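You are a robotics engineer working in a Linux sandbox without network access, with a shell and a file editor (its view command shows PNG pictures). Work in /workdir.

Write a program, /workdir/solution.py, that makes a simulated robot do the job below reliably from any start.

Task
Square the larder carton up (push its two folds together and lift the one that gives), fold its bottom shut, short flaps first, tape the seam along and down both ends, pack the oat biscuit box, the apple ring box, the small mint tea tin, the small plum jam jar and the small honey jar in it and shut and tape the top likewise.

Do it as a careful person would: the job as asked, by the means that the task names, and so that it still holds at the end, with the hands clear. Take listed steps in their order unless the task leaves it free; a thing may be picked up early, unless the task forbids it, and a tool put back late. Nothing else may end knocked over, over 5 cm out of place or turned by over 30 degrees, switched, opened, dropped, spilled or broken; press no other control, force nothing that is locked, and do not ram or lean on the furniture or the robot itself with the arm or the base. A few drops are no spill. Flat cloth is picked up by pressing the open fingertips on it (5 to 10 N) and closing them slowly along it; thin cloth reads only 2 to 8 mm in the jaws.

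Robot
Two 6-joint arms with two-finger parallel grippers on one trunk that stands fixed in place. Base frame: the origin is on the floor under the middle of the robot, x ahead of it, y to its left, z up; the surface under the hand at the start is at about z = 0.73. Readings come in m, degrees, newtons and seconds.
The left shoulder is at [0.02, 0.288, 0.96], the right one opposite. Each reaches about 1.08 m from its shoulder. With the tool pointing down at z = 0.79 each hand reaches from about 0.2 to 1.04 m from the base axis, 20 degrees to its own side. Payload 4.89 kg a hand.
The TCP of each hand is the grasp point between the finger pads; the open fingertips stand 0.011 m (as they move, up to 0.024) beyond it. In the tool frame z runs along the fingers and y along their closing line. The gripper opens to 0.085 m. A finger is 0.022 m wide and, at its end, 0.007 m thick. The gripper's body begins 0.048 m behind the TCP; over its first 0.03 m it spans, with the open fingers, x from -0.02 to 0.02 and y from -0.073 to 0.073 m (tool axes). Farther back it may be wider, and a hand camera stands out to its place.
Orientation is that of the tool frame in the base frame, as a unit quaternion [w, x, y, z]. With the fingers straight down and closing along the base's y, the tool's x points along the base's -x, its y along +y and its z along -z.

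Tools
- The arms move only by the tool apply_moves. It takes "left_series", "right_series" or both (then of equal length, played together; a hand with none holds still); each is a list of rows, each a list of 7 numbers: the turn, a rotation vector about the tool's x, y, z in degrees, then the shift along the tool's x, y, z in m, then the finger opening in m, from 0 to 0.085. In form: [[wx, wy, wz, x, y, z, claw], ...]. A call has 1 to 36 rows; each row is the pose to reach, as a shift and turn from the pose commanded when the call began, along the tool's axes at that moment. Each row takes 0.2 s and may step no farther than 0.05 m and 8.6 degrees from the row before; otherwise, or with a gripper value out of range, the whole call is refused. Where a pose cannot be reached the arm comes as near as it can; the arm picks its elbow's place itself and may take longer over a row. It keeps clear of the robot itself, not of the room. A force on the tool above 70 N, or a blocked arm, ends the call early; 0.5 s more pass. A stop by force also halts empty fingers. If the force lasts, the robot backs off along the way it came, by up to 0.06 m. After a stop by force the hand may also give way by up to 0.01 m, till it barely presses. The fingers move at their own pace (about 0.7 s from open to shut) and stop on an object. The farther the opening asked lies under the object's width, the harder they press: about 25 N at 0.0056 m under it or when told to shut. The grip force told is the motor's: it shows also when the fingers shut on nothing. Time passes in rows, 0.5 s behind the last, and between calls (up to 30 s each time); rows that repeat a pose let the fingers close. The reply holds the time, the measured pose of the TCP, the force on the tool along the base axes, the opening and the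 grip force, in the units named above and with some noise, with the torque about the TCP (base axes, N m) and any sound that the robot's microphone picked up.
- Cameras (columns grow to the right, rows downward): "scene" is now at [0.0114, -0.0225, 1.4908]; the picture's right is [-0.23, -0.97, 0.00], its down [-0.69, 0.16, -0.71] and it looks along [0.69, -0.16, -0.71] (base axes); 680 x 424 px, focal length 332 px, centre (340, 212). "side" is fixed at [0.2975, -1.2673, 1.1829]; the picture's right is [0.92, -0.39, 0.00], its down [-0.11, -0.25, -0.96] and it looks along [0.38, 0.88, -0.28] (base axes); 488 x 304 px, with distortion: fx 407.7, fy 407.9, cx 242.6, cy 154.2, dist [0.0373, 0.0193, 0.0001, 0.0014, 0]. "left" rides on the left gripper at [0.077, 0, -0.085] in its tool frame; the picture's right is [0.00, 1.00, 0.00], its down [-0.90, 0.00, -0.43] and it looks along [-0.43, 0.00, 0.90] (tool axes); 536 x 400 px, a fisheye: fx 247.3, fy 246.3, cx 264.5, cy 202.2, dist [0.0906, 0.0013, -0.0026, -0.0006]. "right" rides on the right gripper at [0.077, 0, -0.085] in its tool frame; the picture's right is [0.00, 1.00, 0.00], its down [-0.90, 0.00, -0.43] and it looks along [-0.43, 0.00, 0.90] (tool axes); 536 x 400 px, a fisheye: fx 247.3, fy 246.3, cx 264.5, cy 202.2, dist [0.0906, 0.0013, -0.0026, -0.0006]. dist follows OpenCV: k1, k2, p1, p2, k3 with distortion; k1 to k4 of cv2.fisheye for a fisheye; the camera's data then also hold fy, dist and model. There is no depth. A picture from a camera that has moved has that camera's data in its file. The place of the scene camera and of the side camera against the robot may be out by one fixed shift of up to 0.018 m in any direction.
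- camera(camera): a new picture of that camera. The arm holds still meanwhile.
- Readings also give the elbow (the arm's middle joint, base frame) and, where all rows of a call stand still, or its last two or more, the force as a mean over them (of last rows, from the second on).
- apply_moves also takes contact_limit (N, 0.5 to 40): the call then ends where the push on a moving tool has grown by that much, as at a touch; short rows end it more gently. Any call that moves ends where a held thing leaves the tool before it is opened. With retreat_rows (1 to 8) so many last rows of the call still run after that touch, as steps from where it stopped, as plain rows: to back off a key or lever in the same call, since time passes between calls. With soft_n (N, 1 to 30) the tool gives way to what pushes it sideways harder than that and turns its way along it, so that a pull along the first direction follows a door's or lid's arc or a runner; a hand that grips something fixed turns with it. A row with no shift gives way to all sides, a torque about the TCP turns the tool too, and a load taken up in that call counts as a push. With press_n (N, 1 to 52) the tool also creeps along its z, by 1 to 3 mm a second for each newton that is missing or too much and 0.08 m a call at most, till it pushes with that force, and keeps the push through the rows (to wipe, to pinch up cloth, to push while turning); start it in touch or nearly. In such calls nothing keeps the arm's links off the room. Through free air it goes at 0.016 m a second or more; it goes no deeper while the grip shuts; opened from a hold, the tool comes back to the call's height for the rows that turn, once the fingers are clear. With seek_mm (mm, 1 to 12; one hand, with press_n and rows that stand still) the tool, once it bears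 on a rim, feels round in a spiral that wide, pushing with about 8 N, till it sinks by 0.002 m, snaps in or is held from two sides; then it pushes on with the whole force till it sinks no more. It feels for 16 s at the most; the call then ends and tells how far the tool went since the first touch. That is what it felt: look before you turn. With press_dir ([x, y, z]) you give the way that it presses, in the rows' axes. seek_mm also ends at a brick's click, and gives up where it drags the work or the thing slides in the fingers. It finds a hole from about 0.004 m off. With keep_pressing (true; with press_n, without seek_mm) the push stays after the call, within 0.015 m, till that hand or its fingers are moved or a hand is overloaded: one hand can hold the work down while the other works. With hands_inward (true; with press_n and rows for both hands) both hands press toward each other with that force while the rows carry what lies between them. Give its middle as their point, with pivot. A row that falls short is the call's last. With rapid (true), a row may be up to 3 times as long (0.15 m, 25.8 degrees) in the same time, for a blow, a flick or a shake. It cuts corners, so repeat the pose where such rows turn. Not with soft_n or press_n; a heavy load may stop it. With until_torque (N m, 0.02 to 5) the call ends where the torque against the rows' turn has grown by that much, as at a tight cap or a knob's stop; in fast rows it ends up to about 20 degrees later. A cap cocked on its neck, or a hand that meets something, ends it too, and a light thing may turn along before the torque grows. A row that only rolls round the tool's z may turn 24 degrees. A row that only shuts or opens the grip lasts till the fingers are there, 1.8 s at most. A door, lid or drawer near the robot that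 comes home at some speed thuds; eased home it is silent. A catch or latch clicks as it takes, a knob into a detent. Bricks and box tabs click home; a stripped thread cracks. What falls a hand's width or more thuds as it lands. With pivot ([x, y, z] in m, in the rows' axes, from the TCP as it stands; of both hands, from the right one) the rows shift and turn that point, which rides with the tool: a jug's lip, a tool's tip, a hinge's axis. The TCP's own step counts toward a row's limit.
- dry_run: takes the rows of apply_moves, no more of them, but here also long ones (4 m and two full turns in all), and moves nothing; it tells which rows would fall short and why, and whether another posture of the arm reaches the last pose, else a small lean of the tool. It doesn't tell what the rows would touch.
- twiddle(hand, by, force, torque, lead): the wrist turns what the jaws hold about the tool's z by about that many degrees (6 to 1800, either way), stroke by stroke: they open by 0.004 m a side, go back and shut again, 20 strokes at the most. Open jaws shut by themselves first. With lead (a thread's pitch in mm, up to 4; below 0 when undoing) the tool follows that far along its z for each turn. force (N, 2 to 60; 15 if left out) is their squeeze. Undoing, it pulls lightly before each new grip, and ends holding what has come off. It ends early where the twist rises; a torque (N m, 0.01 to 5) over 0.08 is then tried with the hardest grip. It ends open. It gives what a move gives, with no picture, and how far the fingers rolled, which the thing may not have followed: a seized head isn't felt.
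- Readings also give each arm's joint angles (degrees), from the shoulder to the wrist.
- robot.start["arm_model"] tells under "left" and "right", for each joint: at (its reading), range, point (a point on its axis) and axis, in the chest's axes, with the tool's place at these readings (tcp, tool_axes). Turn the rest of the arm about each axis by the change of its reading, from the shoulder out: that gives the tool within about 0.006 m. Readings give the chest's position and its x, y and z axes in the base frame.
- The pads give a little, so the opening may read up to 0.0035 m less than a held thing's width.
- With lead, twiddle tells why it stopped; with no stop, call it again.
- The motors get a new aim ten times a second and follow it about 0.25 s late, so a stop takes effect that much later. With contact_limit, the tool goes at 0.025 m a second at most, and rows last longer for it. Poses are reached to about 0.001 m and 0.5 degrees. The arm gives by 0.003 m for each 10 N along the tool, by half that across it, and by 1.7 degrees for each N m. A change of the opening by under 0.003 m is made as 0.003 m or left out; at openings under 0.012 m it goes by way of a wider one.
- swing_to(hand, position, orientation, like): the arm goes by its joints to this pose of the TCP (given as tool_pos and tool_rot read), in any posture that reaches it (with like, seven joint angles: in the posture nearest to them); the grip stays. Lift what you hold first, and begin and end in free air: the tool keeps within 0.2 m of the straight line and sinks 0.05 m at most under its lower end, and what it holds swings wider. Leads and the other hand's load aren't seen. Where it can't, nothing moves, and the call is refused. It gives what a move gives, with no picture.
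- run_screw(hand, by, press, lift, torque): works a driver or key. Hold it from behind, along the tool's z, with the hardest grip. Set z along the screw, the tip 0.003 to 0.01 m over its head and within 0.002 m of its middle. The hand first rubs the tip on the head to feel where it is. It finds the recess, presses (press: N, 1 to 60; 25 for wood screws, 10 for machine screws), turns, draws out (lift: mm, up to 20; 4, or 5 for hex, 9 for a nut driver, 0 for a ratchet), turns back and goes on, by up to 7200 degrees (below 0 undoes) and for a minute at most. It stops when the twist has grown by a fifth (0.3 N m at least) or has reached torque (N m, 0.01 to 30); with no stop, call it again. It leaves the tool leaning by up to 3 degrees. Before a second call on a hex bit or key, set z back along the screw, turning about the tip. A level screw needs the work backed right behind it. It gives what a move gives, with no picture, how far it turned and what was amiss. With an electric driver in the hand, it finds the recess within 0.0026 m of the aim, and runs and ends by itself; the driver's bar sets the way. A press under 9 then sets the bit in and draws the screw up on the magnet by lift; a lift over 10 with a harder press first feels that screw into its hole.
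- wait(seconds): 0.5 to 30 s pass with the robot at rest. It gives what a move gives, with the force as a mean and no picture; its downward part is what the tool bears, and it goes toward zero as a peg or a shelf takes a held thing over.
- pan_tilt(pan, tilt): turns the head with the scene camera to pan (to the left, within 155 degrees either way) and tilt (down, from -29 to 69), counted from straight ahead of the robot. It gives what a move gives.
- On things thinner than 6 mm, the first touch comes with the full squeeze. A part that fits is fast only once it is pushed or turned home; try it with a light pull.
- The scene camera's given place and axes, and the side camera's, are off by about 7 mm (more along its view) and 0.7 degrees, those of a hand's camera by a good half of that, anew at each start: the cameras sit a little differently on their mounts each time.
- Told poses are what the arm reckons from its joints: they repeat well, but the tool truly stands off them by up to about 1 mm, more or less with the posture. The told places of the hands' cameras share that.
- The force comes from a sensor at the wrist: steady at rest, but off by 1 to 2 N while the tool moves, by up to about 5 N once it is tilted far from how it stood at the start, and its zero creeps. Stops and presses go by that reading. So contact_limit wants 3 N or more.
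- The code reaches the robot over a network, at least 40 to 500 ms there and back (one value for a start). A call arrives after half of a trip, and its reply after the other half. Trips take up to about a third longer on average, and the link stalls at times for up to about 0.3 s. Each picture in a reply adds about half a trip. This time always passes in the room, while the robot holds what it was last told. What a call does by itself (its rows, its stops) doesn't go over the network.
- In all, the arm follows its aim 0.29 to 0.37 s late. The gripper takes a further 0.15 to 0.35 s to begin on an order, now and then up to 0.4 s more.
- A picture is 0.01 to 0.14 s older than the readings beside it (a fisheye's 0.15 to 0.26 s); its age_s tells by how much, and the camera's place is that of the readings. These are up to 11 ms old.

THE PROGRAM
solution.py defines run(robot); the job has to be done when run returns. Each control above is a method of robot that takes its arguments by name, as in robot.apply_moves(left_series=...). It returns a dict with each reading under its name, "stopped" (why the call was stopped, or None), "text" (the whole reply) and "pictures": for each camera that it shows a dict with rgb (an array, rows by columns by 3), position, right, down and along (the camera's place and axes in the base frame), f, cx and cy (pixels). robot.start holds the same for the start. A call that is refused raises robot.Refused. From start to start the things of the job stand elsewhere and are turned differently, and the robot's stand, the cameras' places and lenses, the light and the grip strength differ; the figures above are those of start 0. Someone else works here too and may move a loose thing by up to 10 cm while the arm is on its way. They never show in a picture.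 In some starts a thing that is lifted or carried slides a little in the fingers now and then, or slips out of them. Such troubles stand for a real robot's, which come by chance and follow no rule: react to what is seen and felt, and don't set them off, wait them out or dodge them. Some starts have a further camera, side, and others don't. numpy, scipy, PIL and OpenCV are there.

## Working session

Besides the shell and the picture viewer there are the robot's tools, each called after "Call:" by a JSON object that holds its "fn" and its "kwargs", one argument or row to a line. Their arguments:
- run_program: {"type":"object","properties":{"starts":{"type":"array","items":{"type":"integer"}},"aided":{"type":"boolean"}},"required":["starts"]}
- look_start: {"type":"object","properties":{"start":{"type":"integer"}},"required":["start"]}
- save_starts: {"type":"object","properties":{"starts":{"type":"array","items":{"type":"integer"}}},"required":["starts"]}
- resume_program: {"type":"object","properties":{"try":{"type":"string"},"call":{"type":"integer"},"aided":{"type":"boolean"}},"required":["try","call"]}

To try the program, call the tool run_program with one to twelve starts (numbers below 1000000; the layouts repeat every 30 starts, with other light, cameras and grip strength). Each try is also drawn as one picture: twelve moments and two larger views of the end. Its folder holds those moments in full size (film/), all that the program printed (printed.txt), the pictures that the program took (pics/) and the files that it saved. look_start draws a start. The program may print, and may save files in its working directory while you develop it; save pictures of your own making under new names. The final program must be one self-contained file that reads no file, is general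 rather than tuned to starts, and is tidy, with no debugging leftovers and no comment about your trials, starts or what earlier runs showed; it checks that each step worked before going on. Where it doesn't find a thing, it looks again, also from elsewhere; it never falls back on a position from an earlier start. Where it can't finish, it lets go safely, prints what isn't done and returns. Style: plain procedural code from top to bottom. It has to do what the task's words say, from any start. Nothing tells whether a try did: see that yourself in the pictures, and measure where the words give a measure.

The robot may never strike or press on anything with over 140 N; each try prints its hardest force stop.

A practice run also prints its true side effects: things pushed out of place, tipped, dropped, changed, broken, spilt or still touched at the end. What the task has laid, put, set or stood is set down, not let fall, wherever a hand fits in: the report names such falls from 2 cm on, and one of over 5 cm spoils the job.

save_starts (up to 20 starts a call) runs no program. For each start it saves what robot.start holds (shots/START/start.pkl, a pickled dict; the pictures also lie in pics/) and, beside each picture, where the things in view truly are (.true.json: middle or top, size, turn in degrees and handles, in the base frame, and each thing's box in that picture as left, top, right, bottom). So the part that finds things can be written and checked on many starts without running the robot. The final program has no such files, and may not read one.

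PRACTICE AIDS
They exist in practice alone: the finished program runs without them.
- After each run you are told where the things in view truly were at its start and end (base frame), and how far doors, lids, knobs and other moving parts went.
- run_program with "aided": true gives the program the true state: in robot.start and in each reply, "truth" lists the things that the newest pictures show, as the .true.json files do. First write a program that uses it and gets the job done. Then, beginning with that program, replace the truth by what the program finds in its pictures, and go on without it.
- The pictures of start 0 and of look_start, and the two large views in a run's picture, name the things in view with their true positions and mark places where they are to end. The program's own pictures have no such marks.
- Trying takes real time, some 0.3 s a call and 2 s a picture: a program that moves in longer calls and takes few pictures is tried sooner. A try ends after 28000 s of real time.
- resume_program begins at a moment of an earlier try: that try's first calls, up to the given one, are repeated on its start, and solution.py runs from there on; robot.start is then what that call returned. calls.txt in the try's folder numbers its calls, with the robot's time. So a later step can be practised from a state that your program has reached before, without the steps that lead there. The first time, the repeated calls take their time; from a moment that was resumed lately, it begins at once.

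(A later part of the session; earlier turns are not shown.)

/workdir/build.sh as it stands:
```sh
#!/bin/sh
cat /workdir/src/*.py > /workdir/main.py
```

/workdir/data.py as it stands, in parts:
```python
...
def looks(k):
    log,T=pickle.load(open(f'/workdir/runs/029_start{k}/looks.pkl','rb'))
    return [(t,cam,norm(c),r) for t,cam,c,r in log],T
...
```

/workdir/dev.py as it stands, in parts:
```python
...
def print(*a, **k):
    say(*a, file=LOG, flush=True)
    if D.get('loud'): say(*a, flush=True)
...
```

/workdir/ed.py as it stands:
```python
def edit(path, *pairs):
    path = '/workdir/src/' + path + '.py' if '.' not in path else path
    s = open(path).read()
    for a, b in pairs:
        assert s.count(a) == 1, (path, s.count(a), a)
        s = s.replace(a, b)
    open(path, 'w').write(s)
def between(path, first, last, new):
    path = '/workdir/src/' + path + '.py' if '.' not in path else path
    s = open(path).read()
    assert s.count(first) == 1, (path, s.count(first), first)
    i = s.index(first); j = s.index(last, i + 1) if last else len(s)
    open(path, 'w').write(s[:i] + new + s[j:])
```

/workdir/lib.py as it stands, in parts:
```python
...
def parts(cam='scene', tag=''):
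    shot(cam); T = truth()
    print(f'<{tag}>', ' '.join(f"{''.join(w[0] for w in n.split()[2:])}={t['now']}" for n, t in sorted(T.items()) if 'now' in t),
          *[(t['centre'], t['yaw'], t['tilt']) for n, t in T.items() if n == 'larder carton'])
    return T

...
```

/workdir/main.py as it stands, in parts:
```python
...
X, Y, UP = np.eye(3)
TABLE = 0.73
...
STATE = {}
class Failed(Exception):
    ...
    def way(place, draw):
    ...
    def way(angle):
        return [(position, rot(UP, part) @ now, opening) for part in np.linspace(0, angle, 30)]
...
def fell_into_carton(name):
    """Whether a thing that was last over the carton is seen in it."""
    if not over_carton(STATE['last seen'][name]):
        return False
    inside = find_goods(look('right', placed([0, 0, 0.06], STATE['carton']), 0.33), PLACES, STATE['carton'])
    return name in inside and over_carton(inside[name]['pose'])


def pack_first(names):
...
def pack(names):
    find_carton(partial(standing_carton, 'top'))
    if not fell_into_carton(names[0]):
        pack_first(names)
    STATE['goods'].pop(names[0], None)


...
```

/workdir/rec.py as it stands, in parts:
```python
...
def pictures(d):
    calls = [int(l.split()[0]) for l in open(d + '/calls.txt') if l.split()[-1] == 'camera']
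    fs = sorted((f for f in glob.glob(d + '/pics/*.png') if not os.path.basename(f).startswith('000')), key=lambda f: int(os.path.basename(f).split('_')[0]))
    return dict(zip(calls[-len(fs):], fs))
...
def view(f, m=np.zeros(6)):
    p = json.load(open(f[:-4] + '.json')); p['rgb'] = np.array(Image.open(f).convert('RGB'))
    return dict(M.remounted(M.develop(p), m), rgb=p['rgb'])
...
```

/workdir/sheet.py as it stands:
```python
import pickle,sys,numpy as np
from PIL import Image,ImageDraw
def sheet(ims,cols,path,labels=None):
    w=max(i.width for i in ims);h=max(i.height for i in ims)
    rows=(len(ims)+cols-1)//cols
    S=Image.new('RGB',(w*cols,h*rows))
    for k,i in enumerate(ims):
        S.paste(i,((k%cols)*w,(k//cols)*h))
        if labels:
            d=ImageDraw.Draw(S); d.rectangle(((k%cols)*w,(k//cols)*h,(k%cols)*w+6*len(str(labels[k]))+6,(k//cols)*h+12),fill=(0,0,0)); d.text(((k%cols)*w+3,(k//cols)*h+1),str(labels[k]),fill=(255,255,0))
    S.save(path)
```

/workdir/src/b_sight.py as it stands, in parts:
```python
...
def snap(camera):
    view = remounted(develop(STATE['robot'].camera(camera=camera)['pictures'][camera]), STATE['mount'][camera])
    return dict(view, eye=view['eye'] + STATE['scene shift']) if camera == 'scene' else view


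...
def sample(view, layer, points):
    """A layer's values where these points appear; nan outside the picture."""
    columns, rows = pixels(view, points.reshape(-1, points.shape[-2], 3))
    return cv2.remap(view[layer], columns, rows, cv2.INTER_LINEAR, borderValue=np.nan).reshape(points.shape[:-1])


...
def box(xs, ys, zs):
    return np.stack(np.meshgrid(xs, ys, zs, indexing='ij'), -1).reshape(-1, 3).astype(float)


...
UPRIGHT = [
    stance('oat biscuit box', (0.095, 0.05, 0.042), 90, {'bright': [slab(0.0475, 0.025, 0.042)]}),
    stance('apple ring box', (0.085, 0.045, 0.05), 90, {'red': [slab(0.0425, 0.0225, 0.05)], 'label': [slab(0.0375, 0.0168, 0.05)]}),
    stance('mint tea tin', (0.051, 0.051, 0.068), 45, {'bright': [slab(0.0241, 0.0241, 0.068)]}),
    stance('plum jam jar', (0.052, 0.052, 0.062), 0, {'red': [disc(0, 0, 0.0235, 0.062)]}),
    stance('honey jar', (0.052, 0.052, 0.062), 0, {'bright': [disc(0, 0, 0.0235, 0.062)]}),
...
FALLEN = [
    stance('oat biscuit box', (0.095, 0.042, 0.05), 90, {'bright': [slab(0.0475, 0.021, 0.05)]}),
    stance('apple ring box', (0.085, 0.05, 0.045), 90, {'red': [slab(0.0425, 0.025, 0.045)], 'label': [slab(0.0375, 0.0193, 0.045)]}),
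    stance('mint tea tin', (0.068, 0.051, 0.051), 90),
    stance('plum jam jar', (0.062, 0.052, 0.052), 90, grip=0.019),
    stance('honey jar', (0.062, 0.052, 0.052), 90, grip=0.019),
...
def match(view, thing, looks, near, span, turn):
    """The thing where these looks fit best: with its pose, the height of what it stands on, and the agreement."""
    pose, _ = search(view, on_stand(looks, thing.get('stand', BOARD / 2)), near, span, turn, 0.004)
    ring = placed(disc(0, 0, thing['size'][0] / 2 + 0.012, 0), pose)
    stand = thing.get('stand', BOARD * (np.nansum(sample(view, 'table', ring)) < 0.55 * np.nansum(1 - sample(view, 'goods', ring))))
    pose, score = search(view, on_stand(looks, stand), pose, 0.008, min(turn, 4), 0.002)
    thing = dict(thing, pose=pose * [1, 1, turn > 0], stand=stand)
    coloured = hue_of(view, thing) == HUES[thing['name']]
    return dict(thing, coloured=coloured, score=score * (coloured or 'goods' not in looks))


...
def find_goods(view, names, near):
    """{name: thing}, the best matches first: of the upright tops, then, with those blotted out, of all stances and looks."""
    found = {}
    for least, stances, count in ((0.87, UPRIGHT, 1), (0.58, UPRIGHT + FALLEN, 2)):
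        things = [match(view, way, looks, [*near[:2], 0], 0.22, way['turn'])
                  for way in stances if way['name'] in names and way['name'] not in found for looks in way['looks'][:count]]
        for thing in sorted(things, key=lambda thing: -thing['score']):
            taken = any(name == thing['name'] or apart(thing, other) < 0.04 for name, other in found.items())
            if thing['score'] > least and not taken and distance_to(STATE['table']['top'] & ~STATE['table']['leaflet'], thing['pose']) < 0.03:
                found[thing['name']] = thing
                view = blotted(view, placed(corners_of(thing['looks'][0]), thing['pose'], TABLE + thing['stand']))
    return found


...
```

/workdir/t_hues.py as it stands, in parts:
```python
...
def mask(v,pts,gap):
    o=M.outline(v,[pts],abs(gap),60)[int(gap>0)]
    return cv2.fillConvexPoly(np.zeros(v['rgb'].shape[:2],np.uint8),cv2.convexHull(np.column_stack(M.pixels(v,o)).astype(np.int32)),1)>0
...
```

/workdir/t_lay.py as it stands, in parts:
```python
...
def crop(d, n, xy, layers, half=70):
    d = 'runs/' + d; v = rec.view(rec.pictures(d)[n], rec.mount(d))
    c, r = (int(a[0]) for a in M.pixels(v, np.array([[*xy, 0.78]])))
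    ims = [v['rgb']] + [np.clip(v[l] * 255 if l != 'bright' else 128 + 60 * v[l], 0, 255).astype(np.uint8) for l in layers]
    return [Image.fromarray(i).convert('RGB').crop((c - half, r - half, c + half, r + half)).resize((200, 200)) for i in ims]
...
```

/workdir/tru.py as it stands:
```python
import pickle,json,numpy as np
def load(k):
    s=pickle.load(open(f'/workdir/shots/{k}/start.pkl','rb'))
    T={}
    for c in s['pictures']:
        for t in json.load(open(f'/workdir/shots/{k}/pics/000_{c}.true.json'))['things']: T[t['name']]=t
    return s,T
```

View /tmp/v.png

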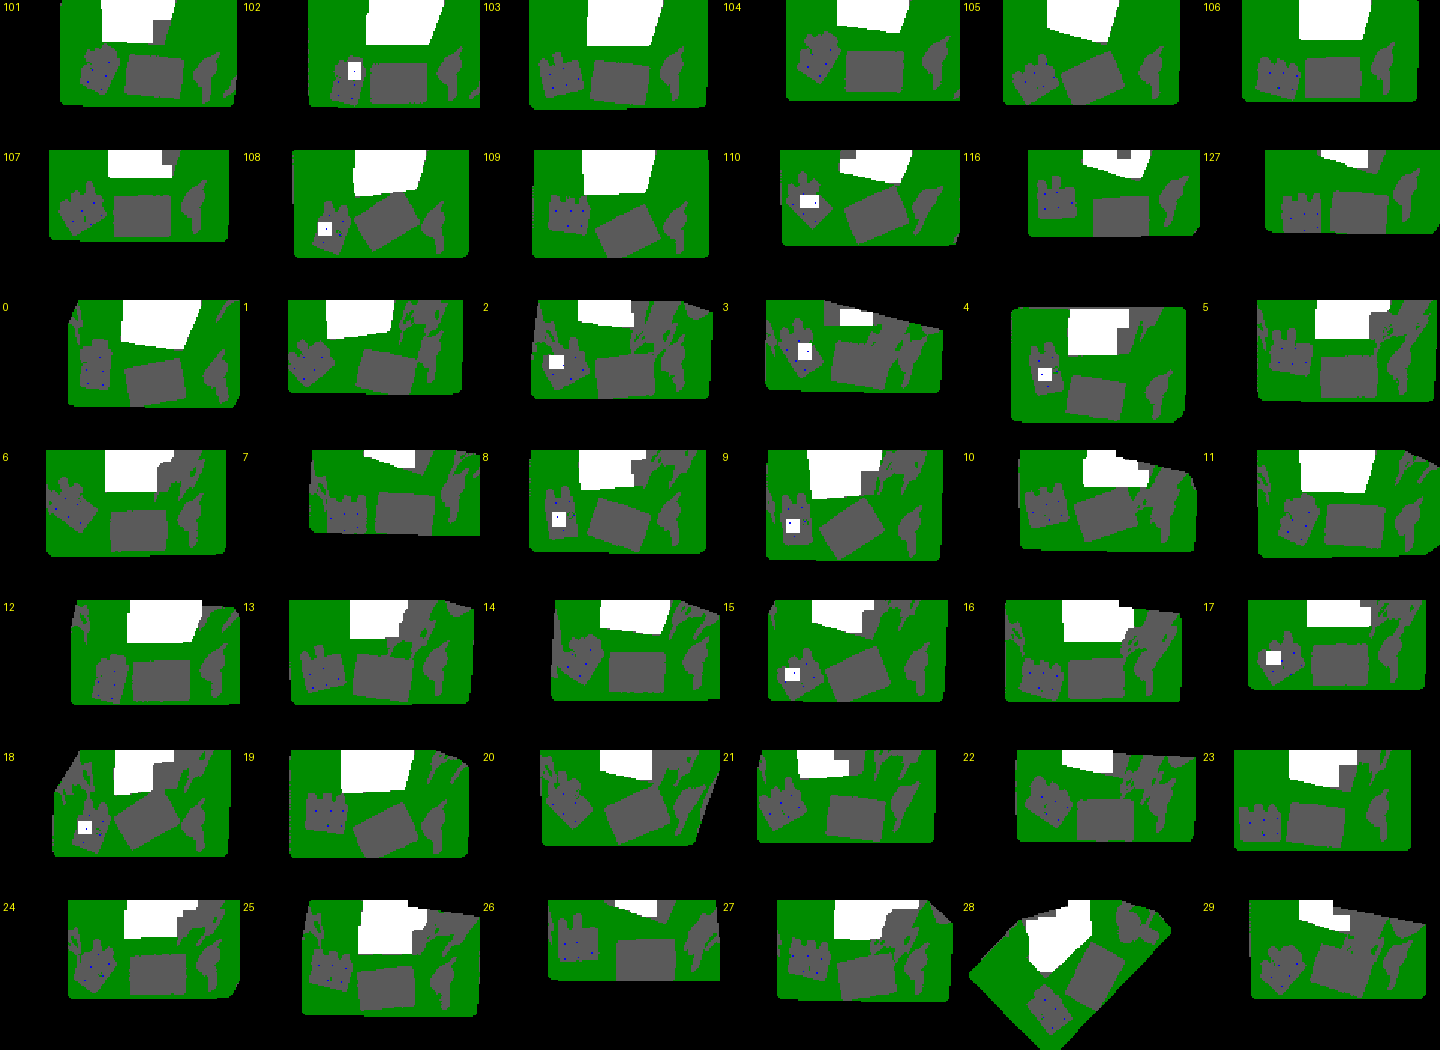

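```bash
cd /workdir; cp -r src src_064; python - <<'E'
from ed import *
between('c_find','def table_map(view):','def distance_to', '''def hull_of(mask, share):
    """The convex hull of a mask's patches, without those smaller than this share of the largest."""
    _, labels, sizes, _ = cv2.connectedComponentsWithStats(mask.astype(np.uint8))
    large = (labels > 0) & (sizes[labels, 4] >= share * sizes[1:, 4].max(initial=0))
    return cv2.fillConvexPoly(np.zeros(mask.shape, np.uint8), cv2.convexHull(cv2.findNonZero(large.astype(np.uint8))), 1) > 0 if large.any() else large


def table_map(view):
    """Points on the table's plane, and which of them are table top, bare table, leaflet and red goods."""
    grid = box(np.arange(0.3, 1.3, 0.01), np.arange(-0.9, 0.7, 0.01), [TABLE]).reshape(100, 160, 3)
    bare, white = (sample(view, layer, grid) > 0.5 for layer in ('table', 'white'))
    top = hull_of(cv2.erode(bare.astype(np.uint8), np.ones((2, 2))), 0.06)
    red = (sample(view, 'red', grid + UP * 0.06) > 0.5) & top
    return {'grid': grid, 'top': top, 'bare': bare & top, 'leaflet': hull_of(white & top, 1), 'red': red}


''')
E
./build.sh; sed -i 's/^items=.*/items=[(int(d.split("start")[1]),sorted(glob.glob(d+"\/pics\/*_scene.png"))[3]) for d in sorted(glob.glob("runs\/064_*"))]+[(k,f"shots\/{k}\/pics\/000_scene.png") for k in range(30)]/' t_leaf2.py; python t_leaf2.py | awk '{print $1,$5,$7}' | paste - - - - - -
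```

```text
101 0.12..0.14 1347	102 0.19..0.21 1389	103 0.21..0.24 1385	104 0.17..0.19 875	105 0.23..0.25 1064	106 0.24..0.26 1179
107 0.20..0.23 783	108 0.15..0.17 1359	109 0.09..0.11 1341	110 0.25..0.27 921	116 0.25..0.27 626	127 0.35..0.37 416
0 0.15..0.18 1483	1 0.12..0.13 1092	2 0.24..0.26 613	3 0.19..0.21 424	4 0.11..0.13 1395	5 0.15..0.17 1098
6 0.20..0.22 1131	7 0.34..0.37 511	8 0.11..0.13 1076	9 0.08..0.10 1412	10 0.19..0.20 904	11 0.14..0.16 1300
12 0.20..0.22 1297	13 0.27..0.29 839	14 0.14..0.16 984	15 0.28..0.30 815	16 0.22..0.24 1159	17 0.19..0.21 660
18 0.18..0.21 891	19 0.12..0.14 1221	20 0.26..0.28 701	21 0.12..0.14 744	22 0.24..0.26 582	23 0.26..0.29 1021
24 0.19..0.21 1103	25 0.13..0.16 1409	26 0.30..0.32 461	27 0.17..0.19 853	28 0.14..0.15 1575	29 0.28..0.30 524
```

View /tmp/v.png

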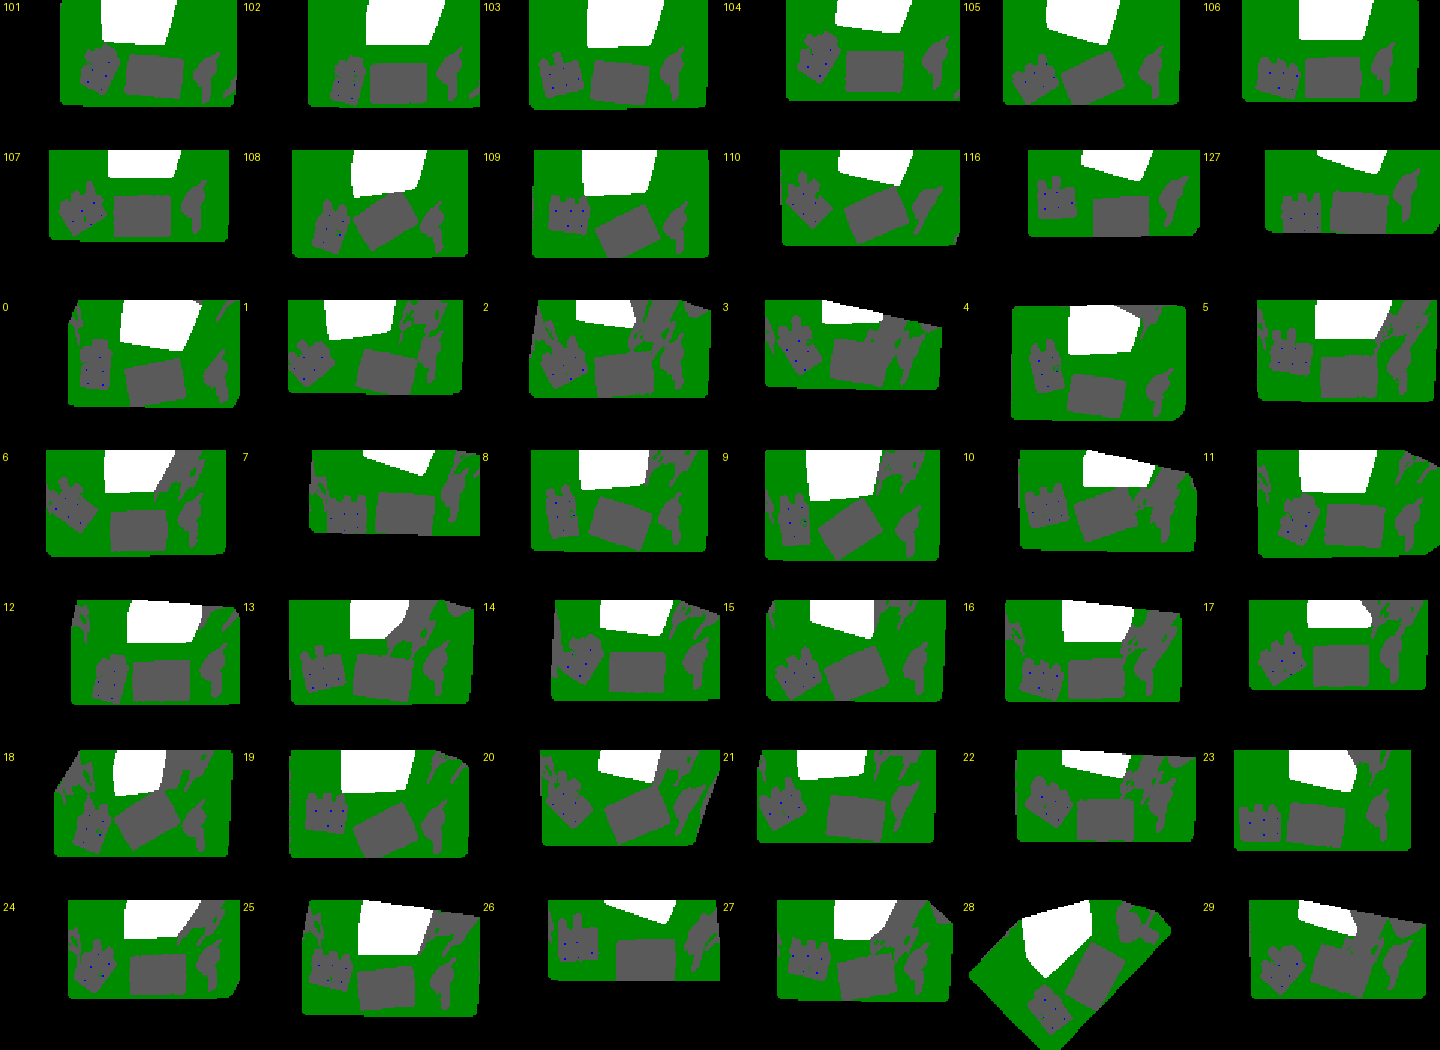

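```bash
cd /workdir; cat >> rec.py <<'E'
def survey(d):
    """Redo the survey from a run's pictures; gives STATE's parts."""
    import pickle
    P = [f for _, f in sorted(pictures(d).items())]
    class R:
        i = 0
        def camera(self, camera):
            f = P[R.i]; R.i += 1; assert camera in f, (camera, f)
            p = json.load(open(f[:-4] + '.json')); p['rgb'] = np.array(Image.open(f).convert('RGB')); return {'pictures': {camera: p}}
        def pan_tilt(self, **k): pass
    M.STATE.update({'robot': R(), 'goods': {}, 'scene shift': np.zeros(3), 'mount': {c: np.zeros(6) for c in ('scene', 'left', 'right')}})
    park, look = M.park, M.look
    M.park = lambda *a: None; M.look = lambda h, *a: M.snap(h)
    try: M.survey()
    finally: M.park, M.look = park, look
    return {k: v for k, v in M.STATE.items() if k != 'robot'}
E
cat > t_stance.py <<'E'
import numpy as np, main as M, rec, glob, pickle, os, sys, json
from tru import load
np.set_printoptions(suppress=True, precision=3, linewidth=200)
out=[]
for d in sorted(glob.glob('runs/064_*'))[int(sys.argv[1])::2]:
    k=int(d.split('start')[1]); _,T=load(k%30)
    if not os.path.exists(d+'/survey.pkl'): pickle.dump(rec.survey(d),open(d+'/survey.pkl','wb'))
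    S=pickle.load(open(d+'/survey.pkl','rb')); M.STATE.update(S)
    for n,f in sorted(rec.pictures(d).items()):
        if 'right' not in f or n<190: continue
        p=json.load(open(f[:-4]+'.json'))
        if abs(p['position'][2]-1.05)>0.004: continue
        v=rec.view(f,S['mount']['right'])
        for i in (0,1):
            name=list(M.PLACES)[i]; x=next(x for m,x in T.items() if m.endswith(name) and 'goal' not in m)
            s=[M.match(v,way,looks,[*x['centre'][:2],x['yaw']],0.016,6) for way in (M.UPRIGHT[i],M.FALLEN[i]) for looks in way['looks']]
            if max(t['score'] for t in s)>0.6: print(k,n,name[:3],*[f"{t['score']:.2f}" for t in s],np.round((s[0]['pose'][:2]-x['centre'][:2])*1000),flush=True); out.append((d,f,i))
pickle.dump(out,open(f'/tmp/st{sys.argv[1]}.pkl','wb'))
E
(python t_stance.py 0 > /tmp/a0 & python t_stance.py 1 > /tmp/a1; wait); cat /tmp/a0 /tmp/a1 | sort -k3,3 -k4,4n | paste - -
```

```text
102 216 app 0.18 0.63 0.17 0.68 [-3.  1.]	101 202 app 0.73 0.00 0.45 0.00 [-1.  0.]
107 219 app 0.74 0.00 0.47 0.00 [ 1. -1.]	105 212 app 0.77 0.87 0.48 0.00 [-0. -0.]
110 213 app 0.77 0.88 0.43 0.67 [-2. -1.]	102 278 app 0.80 0.66 0.55 0.43 [ 2. -1.]
102 302 app 0.80 0.65 0.55 0.44 [ 2. -1.]	102 326 app 0.80 0.63 0.54 0.43 [ 2. -1.]
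109 274 app 0.80 0.94 0.45 0.64 [-1. -4.]	102 253 app 0.81 0.64 0.54 0.44 [ 2. -1.]
102 234 app 0.82 0.90 0.52 0.97 [-2. -1.]	102 260 app 0.82 0.87 0.51 0.98 [-2. -1.]
102 284 app 0.82 0.85 0.51 0.98 [-2. -1.]	102 308 app 0.82 0.84 0.52 0.91 [-2. -1.]
109 292 app 0.82 0.00 0.44 0.00 [ 1. -2.]	101 204 app 0.86 0.00 0.50 0.00 [-0.  0.]
108 201 app 0.86 0.94 0.51 0.89 [ 2. -1.]	102 241 app 0.88 0.97 0.46 0.89 [-1.  1.]
102 266 app 0.88 0.97 0.46 0.86 [-0.  1.]	102 290 app 0.88 0.97 0.46 0.86 [-0.  1.]
102 314 app 0.88 0.97 0.46 0.87 [-0.  1.]	110 231 app 0.88 0.00 0.49 0.00 [-1. -2.]
109 258 app 0.90 0.66 0.62 0.81 [ 2. -2.]	107 221 app 0.91 0.00 0.53 0.00 [ 1. -1.]
110 195 app 0.92 0.00 0.52 0.70 [-1. -2.]	106 223 app 0.95 0.00 0.53 0.00 [-0. -1.]
102 249 app 0.96 0.00 0.55 0.00 [ 1. -2.]	102 274 app 0.96 0.00 0.55 0.00 [ 1. -2.]
102 298 app 0.96 0.00 0.55 0.00 [ 0. -1.]	102 322 app 0.96 0.00 0.55 0.00 [ 1. -1.]
127 198 app 0.96 0.93 0.54 0.80 [0. 0.]	102 201 app 0.97 0.00 0.63 0.73 [-0. -1.]
109 256 app 0.97 0.69 0.56 0.00 [ 1. -2.]	110 198 app 0.97 0.72 0.56 0.69 [-1. -1.]
103 207 app 0.98 0.89 0.57 0.82 [-0.  1.]	106 203 app 0.98 0.99 0.57 0.69 [-1. -1.]
106 205 app 0.98 0.68 0.64 0.77 [-0. -2.]	104 203 app 0.99 0.00 0.58 0.88 [ 1. -0.]
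116 206 app 0.99 0.87 0.62 0.80 [ 0. -4.]	103 225 oat 0.37 0.00 0.60 0.00 [  3. -13.]
103 219 oat 0.63 0.00 0.68 0.00 [ 15. -18.]	103 227 oat 0.71 0.00 0.74 0.00 [ 13. -17.]
103 222 oat 0.72 0.00 0.72 0.00 [ 16. -21.]	110 195 oat 0.96 0.00 0.62 0.00 [-1. -1.]
110 198 oat 0.99 0.00 0.66 0.00 [-1. -1.]	102 201 oat 1.00 0.00 0.67 0.00 [ 0. -0.]
106 203 oat 1.00 0.00 0.68 0.00 [0. 0.]	106 205 oat 1.00 0.00 0.68 0.00 [ 0. -0.]
109 256 oat 1.00 0.00 0.67 0.00 [-1.  1.]	109 258 oat 1.00 0.00 0.68 0.00 [ 1. -1.]
```

```bash
cd /workdir; cat runs/064_start103/printed.txt; cat > t103.py <<'E'
import numpy as np, main as M, rec, pickle, json
from PIL import Image
from sheet import sheet
from tru import load
np.set_printoptions(suppress=True, precision=3, linewidth=200)
d='runs/064_start103'; S=pickle.load(open(d+'/survey.pkl','rb')); M.STATE.update(S)
_,T=load(13); print({m[-12:]:(x['centre'],x['yaw']) for n in M.PLACES for m,x in T.items() if m.endswith(n) and 'goal' not in m})
ims=[];L=[]
for n,f in sorted(rec.pictures(d).items()):
    if 205<n<240:
        p=json.load(open(f[:-4]+'.json')); ims.append(Image.open(f).resize((402,300))); L.append(f'{n} {f[-9:]} z={p["position"][2]:.3f}')
        if abs(p['position'][2]-1.05)<0.004:
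            v=rec.view(f,S['mount']['right']); near=v['eye']+v['axes'][:,2]*0.26
            print(n,{k[:4]:(t['pose'],float(t['size'][2]),round(float(t['score']),2),t['coloured']) for k,t in M.find_goods(v,list(M.PLACES)[n>210:],near).items()})
sheet(ims,3,'/tmp/v.png',L)
E
python t103.py
```

```text
pack the apple ring box: the apple ring box is not in the jaws
The carton is packed and taped shut.
{' biscuit box': ([0.738, 0.123, 0.761], -168.0), 'ple ring box': ([0.779, 0.04, 0.765], -168.0), 'mint tea tin': ([0.84, 0.145, 0.774], -168.0), 'plum jam jar': ([0.807, 0.23, 0.771], -168.0), 'll honey jar': ([0.713, 0.21, 0.771], -168.0)}
207 {'appl': (array([ 0.779,  0.041, 11.828]), 0.05, 0.98, True), 'hone': (array([  0.713,   0.21 , -69.18 ]), 0.052, 0.65, True)}
219 {'mint': (array([ 0.765,  0.1  , 14.07 ]), 0.068, 0.7, False)}
222 {'plum': (array([ 0.81 ,  0.228, -0.   ]), 0.062, 1.0, True), 'mint': (array([ 0.84 ,  0.143, 11.946]), 0.068, 0.94, True), 'hone': (array([0.715, 0.21 , 0.   ]), 0.062, 1.0, True)}
225 {'mint': (array([ 0.842,  0.146, 11.136]), 0.068, 1.0, True), 'appl': (array([ 0.751,  0.106, 14.182]), 0.05, 0.79, True)}
227 {'mint': (array([ 0.839,  0.146, 12.192]), 0.068, 0.96, True), 'appl': (array([ 0.748,  0.105, 13.946]), 0.05, 0.94, False), 'hone': (array([0.714, 0.21 , 0.   ]), 0.062, 0.88, True)}
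```

View /tmp/v.png

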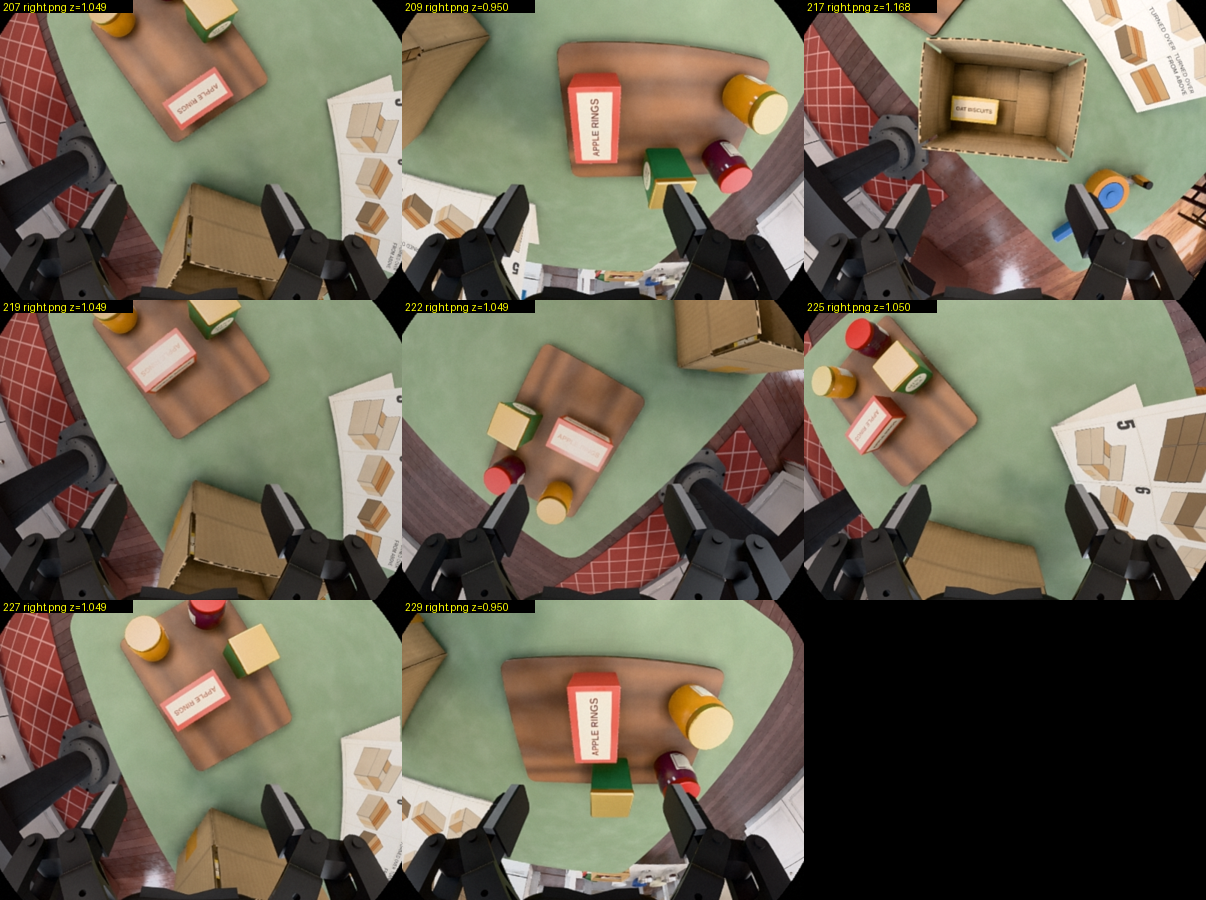

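```bash
cd /workdir; python - <<'E'
from ed import *
edit('b_sight',
 ("    return dict(thing, coloured=coloured, score=score * (coloured or 'goods' not in looks))",
  "    return dict(thing, coloured=coloured, score=score * (coloured or 'goods' not in looks), vague='goods' in looks and 'box' in thing['name'])"),
 ('''    """{name: thing}, the best matches first: of the upright tops, then, with those blotted out, of all stances and looks."""''',
  '''    """{name: thing}, the best matches first: of the upright tops, then, with those blotted out, of all stances and looks.

    A box's outline is much the same on either face, so its top counts for more.
    """'''),
 ("sorted(things, key=lambda thing: -thing['score'])", "sorted(things, key=lambda thing: 0.25 * thing['vague'] - thing['score'])"))
edit('f_pack',
 ('''    if not fell_into_carton(names[0]):
        pack_first(names)
''','''    if fell_into_carton(names[0]):
        print(f'The {names[0]} fell into the carton and is left as it lies.')
    else:
        pack_first(names)
'''))
E
./build.sh; python t102b.py; python t_hue2.py a | cut -c1-150 | tail -16
python - <<'E'
from PIL import Image
from sheet import sheet
ks=[101,103,104,105,106,107,108,109,110,116,127]
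ims=[Image.open(f'/workdir/runs/064_start{k}/film.png').crop((0,600,640,1000)).crop((160,70,560,290)) for k in ks]
sheet(ims,3,'/tmp/v.png',ks)
E
ls runs/064_start101/film; ls runs/064_start101/pics/*.png | tail -5
```

```text
[ 0.0111 -0.0023  0.    ] [-0.0001  0.0004  0.002   0.3402 -0.7164  0.2681] [0.69 0.03 0.73] [  0.74  -0.34 -45.  ]
dist 0.0
225 {'plum jam jar': (array([0.6663, 0.0494, 0.    ]), 0.062, 0.97, False), 'mint tea tin': (array([  0.7564,   0.039 , -15.5253]), 0.068, 0.95, False), 'honey jar': (array([ 0.6422, -0.0445, -0.    ]), 0.062, 0.97, True), 'apple ring box': (array([ 0.8211, -0.0625, 74.7881]), 0.05, 0.82, True)}
280 {'plum jam jar': (array([0.6664, 0.0491, 0.    ]), 0.062, 0.96, False), 'mint tea tin': (array([  0.757 ,   0.0388, -15.5512]), 0.068, 0.94, False), 'honey jar': (array([ 0.6384, -0.1582,  0.    ]), 0.062, 0.89, True), 'apple ring box': (array([ 0.8214, -0.0629, 74.528 ]), 0.05, 0.81, True)}
288 {'mint tea tin': (array([  0.7577,   0.0407, -14.6088]), 0.068, 1.0, False), 'plum jam jar': (array([0.6678, 0.0504, 0.    ]), 0.062, 1.0, True), 'honey jar': (array([ 0.6397, -0.1558,  0.    ]), 0.062, 0.88, True), 'apple ring box': (array([ 0.8225, -0.0611, 74.8609]), 0.05, 0.88, True)}
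18 0 oat [1 0] h50 1.00 0/0/0 | plu [-1 -3] h62 0.72 94/0/0 | min [ 0 -3] h68 0.68 0/9/15
18 1 min [ 1 -1] h68 1.00 0/4/8 | plu [ 0 -1] h62 1.00 96/0/0 | oat [1 0] h42 0.96 0/20/0 | hon [3 3] h52 0.93 1/67/0
18 2 app [0 1] h50 0.95 9/0/0 | hon [-451 -453] h62 0.71 75/0/0
18 3 app [2 1] h45 0.82 29/0/0
18 4 min [0 0] h68 1.00 0/0/0 | plu [0 0] h62 1.00 99/0/0 | hon [ 1 -1] h62 0.95 0/22/0
18 5 min [1 1] h68 1.00 0/32/0 | plu [0 0] h62 1.00 100/0/0 | hon [1 0] h62 0.96 0/14/0
18 6 plu [1 0] h62 1.00 100/0/0 | hon [2 0] h62 0.95 0/12/0
18 7 plu [1 1] h62 1.00 98/0/0 | hon [1 1] h62 0.94 0/12/0
18 8 hon [1 1] h62 1.00 0/0/0
18 9 hon [1 1] h62 0.99 0/6/0
19 4 hon [-1  1] h52 0.85 0/30/0 | min [ 1 -1] h51 0.68 0/1/83
19 5 min [12 -1] h68 0.70 0/16/60
19 6 hon [-10 714] h62 0.58 23/0/0
19 7 hon [ -9 714] h62 0.59 32/0/0
19 8 hon [ 1 -1] h52 0.99 0/13/0
19 9 hon [-1  0] h52 0.96 0/14/0
00_0s.png
01_36s.png
02_74s.png
03_117s.png
04_184s.png
05_286s.png
06_460s.png
07_649s.png
08_808s.png
09_945s.png
10_1174s.png
11_1314s.png
runs/064_start101/pics/376_right.png
runs/064_start101/pics/378_left.png
runs/064_start101/pics/415_right.png
runs/064_start101/pics/424_right.png
runs/064_start101/pics/425_right.png
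```

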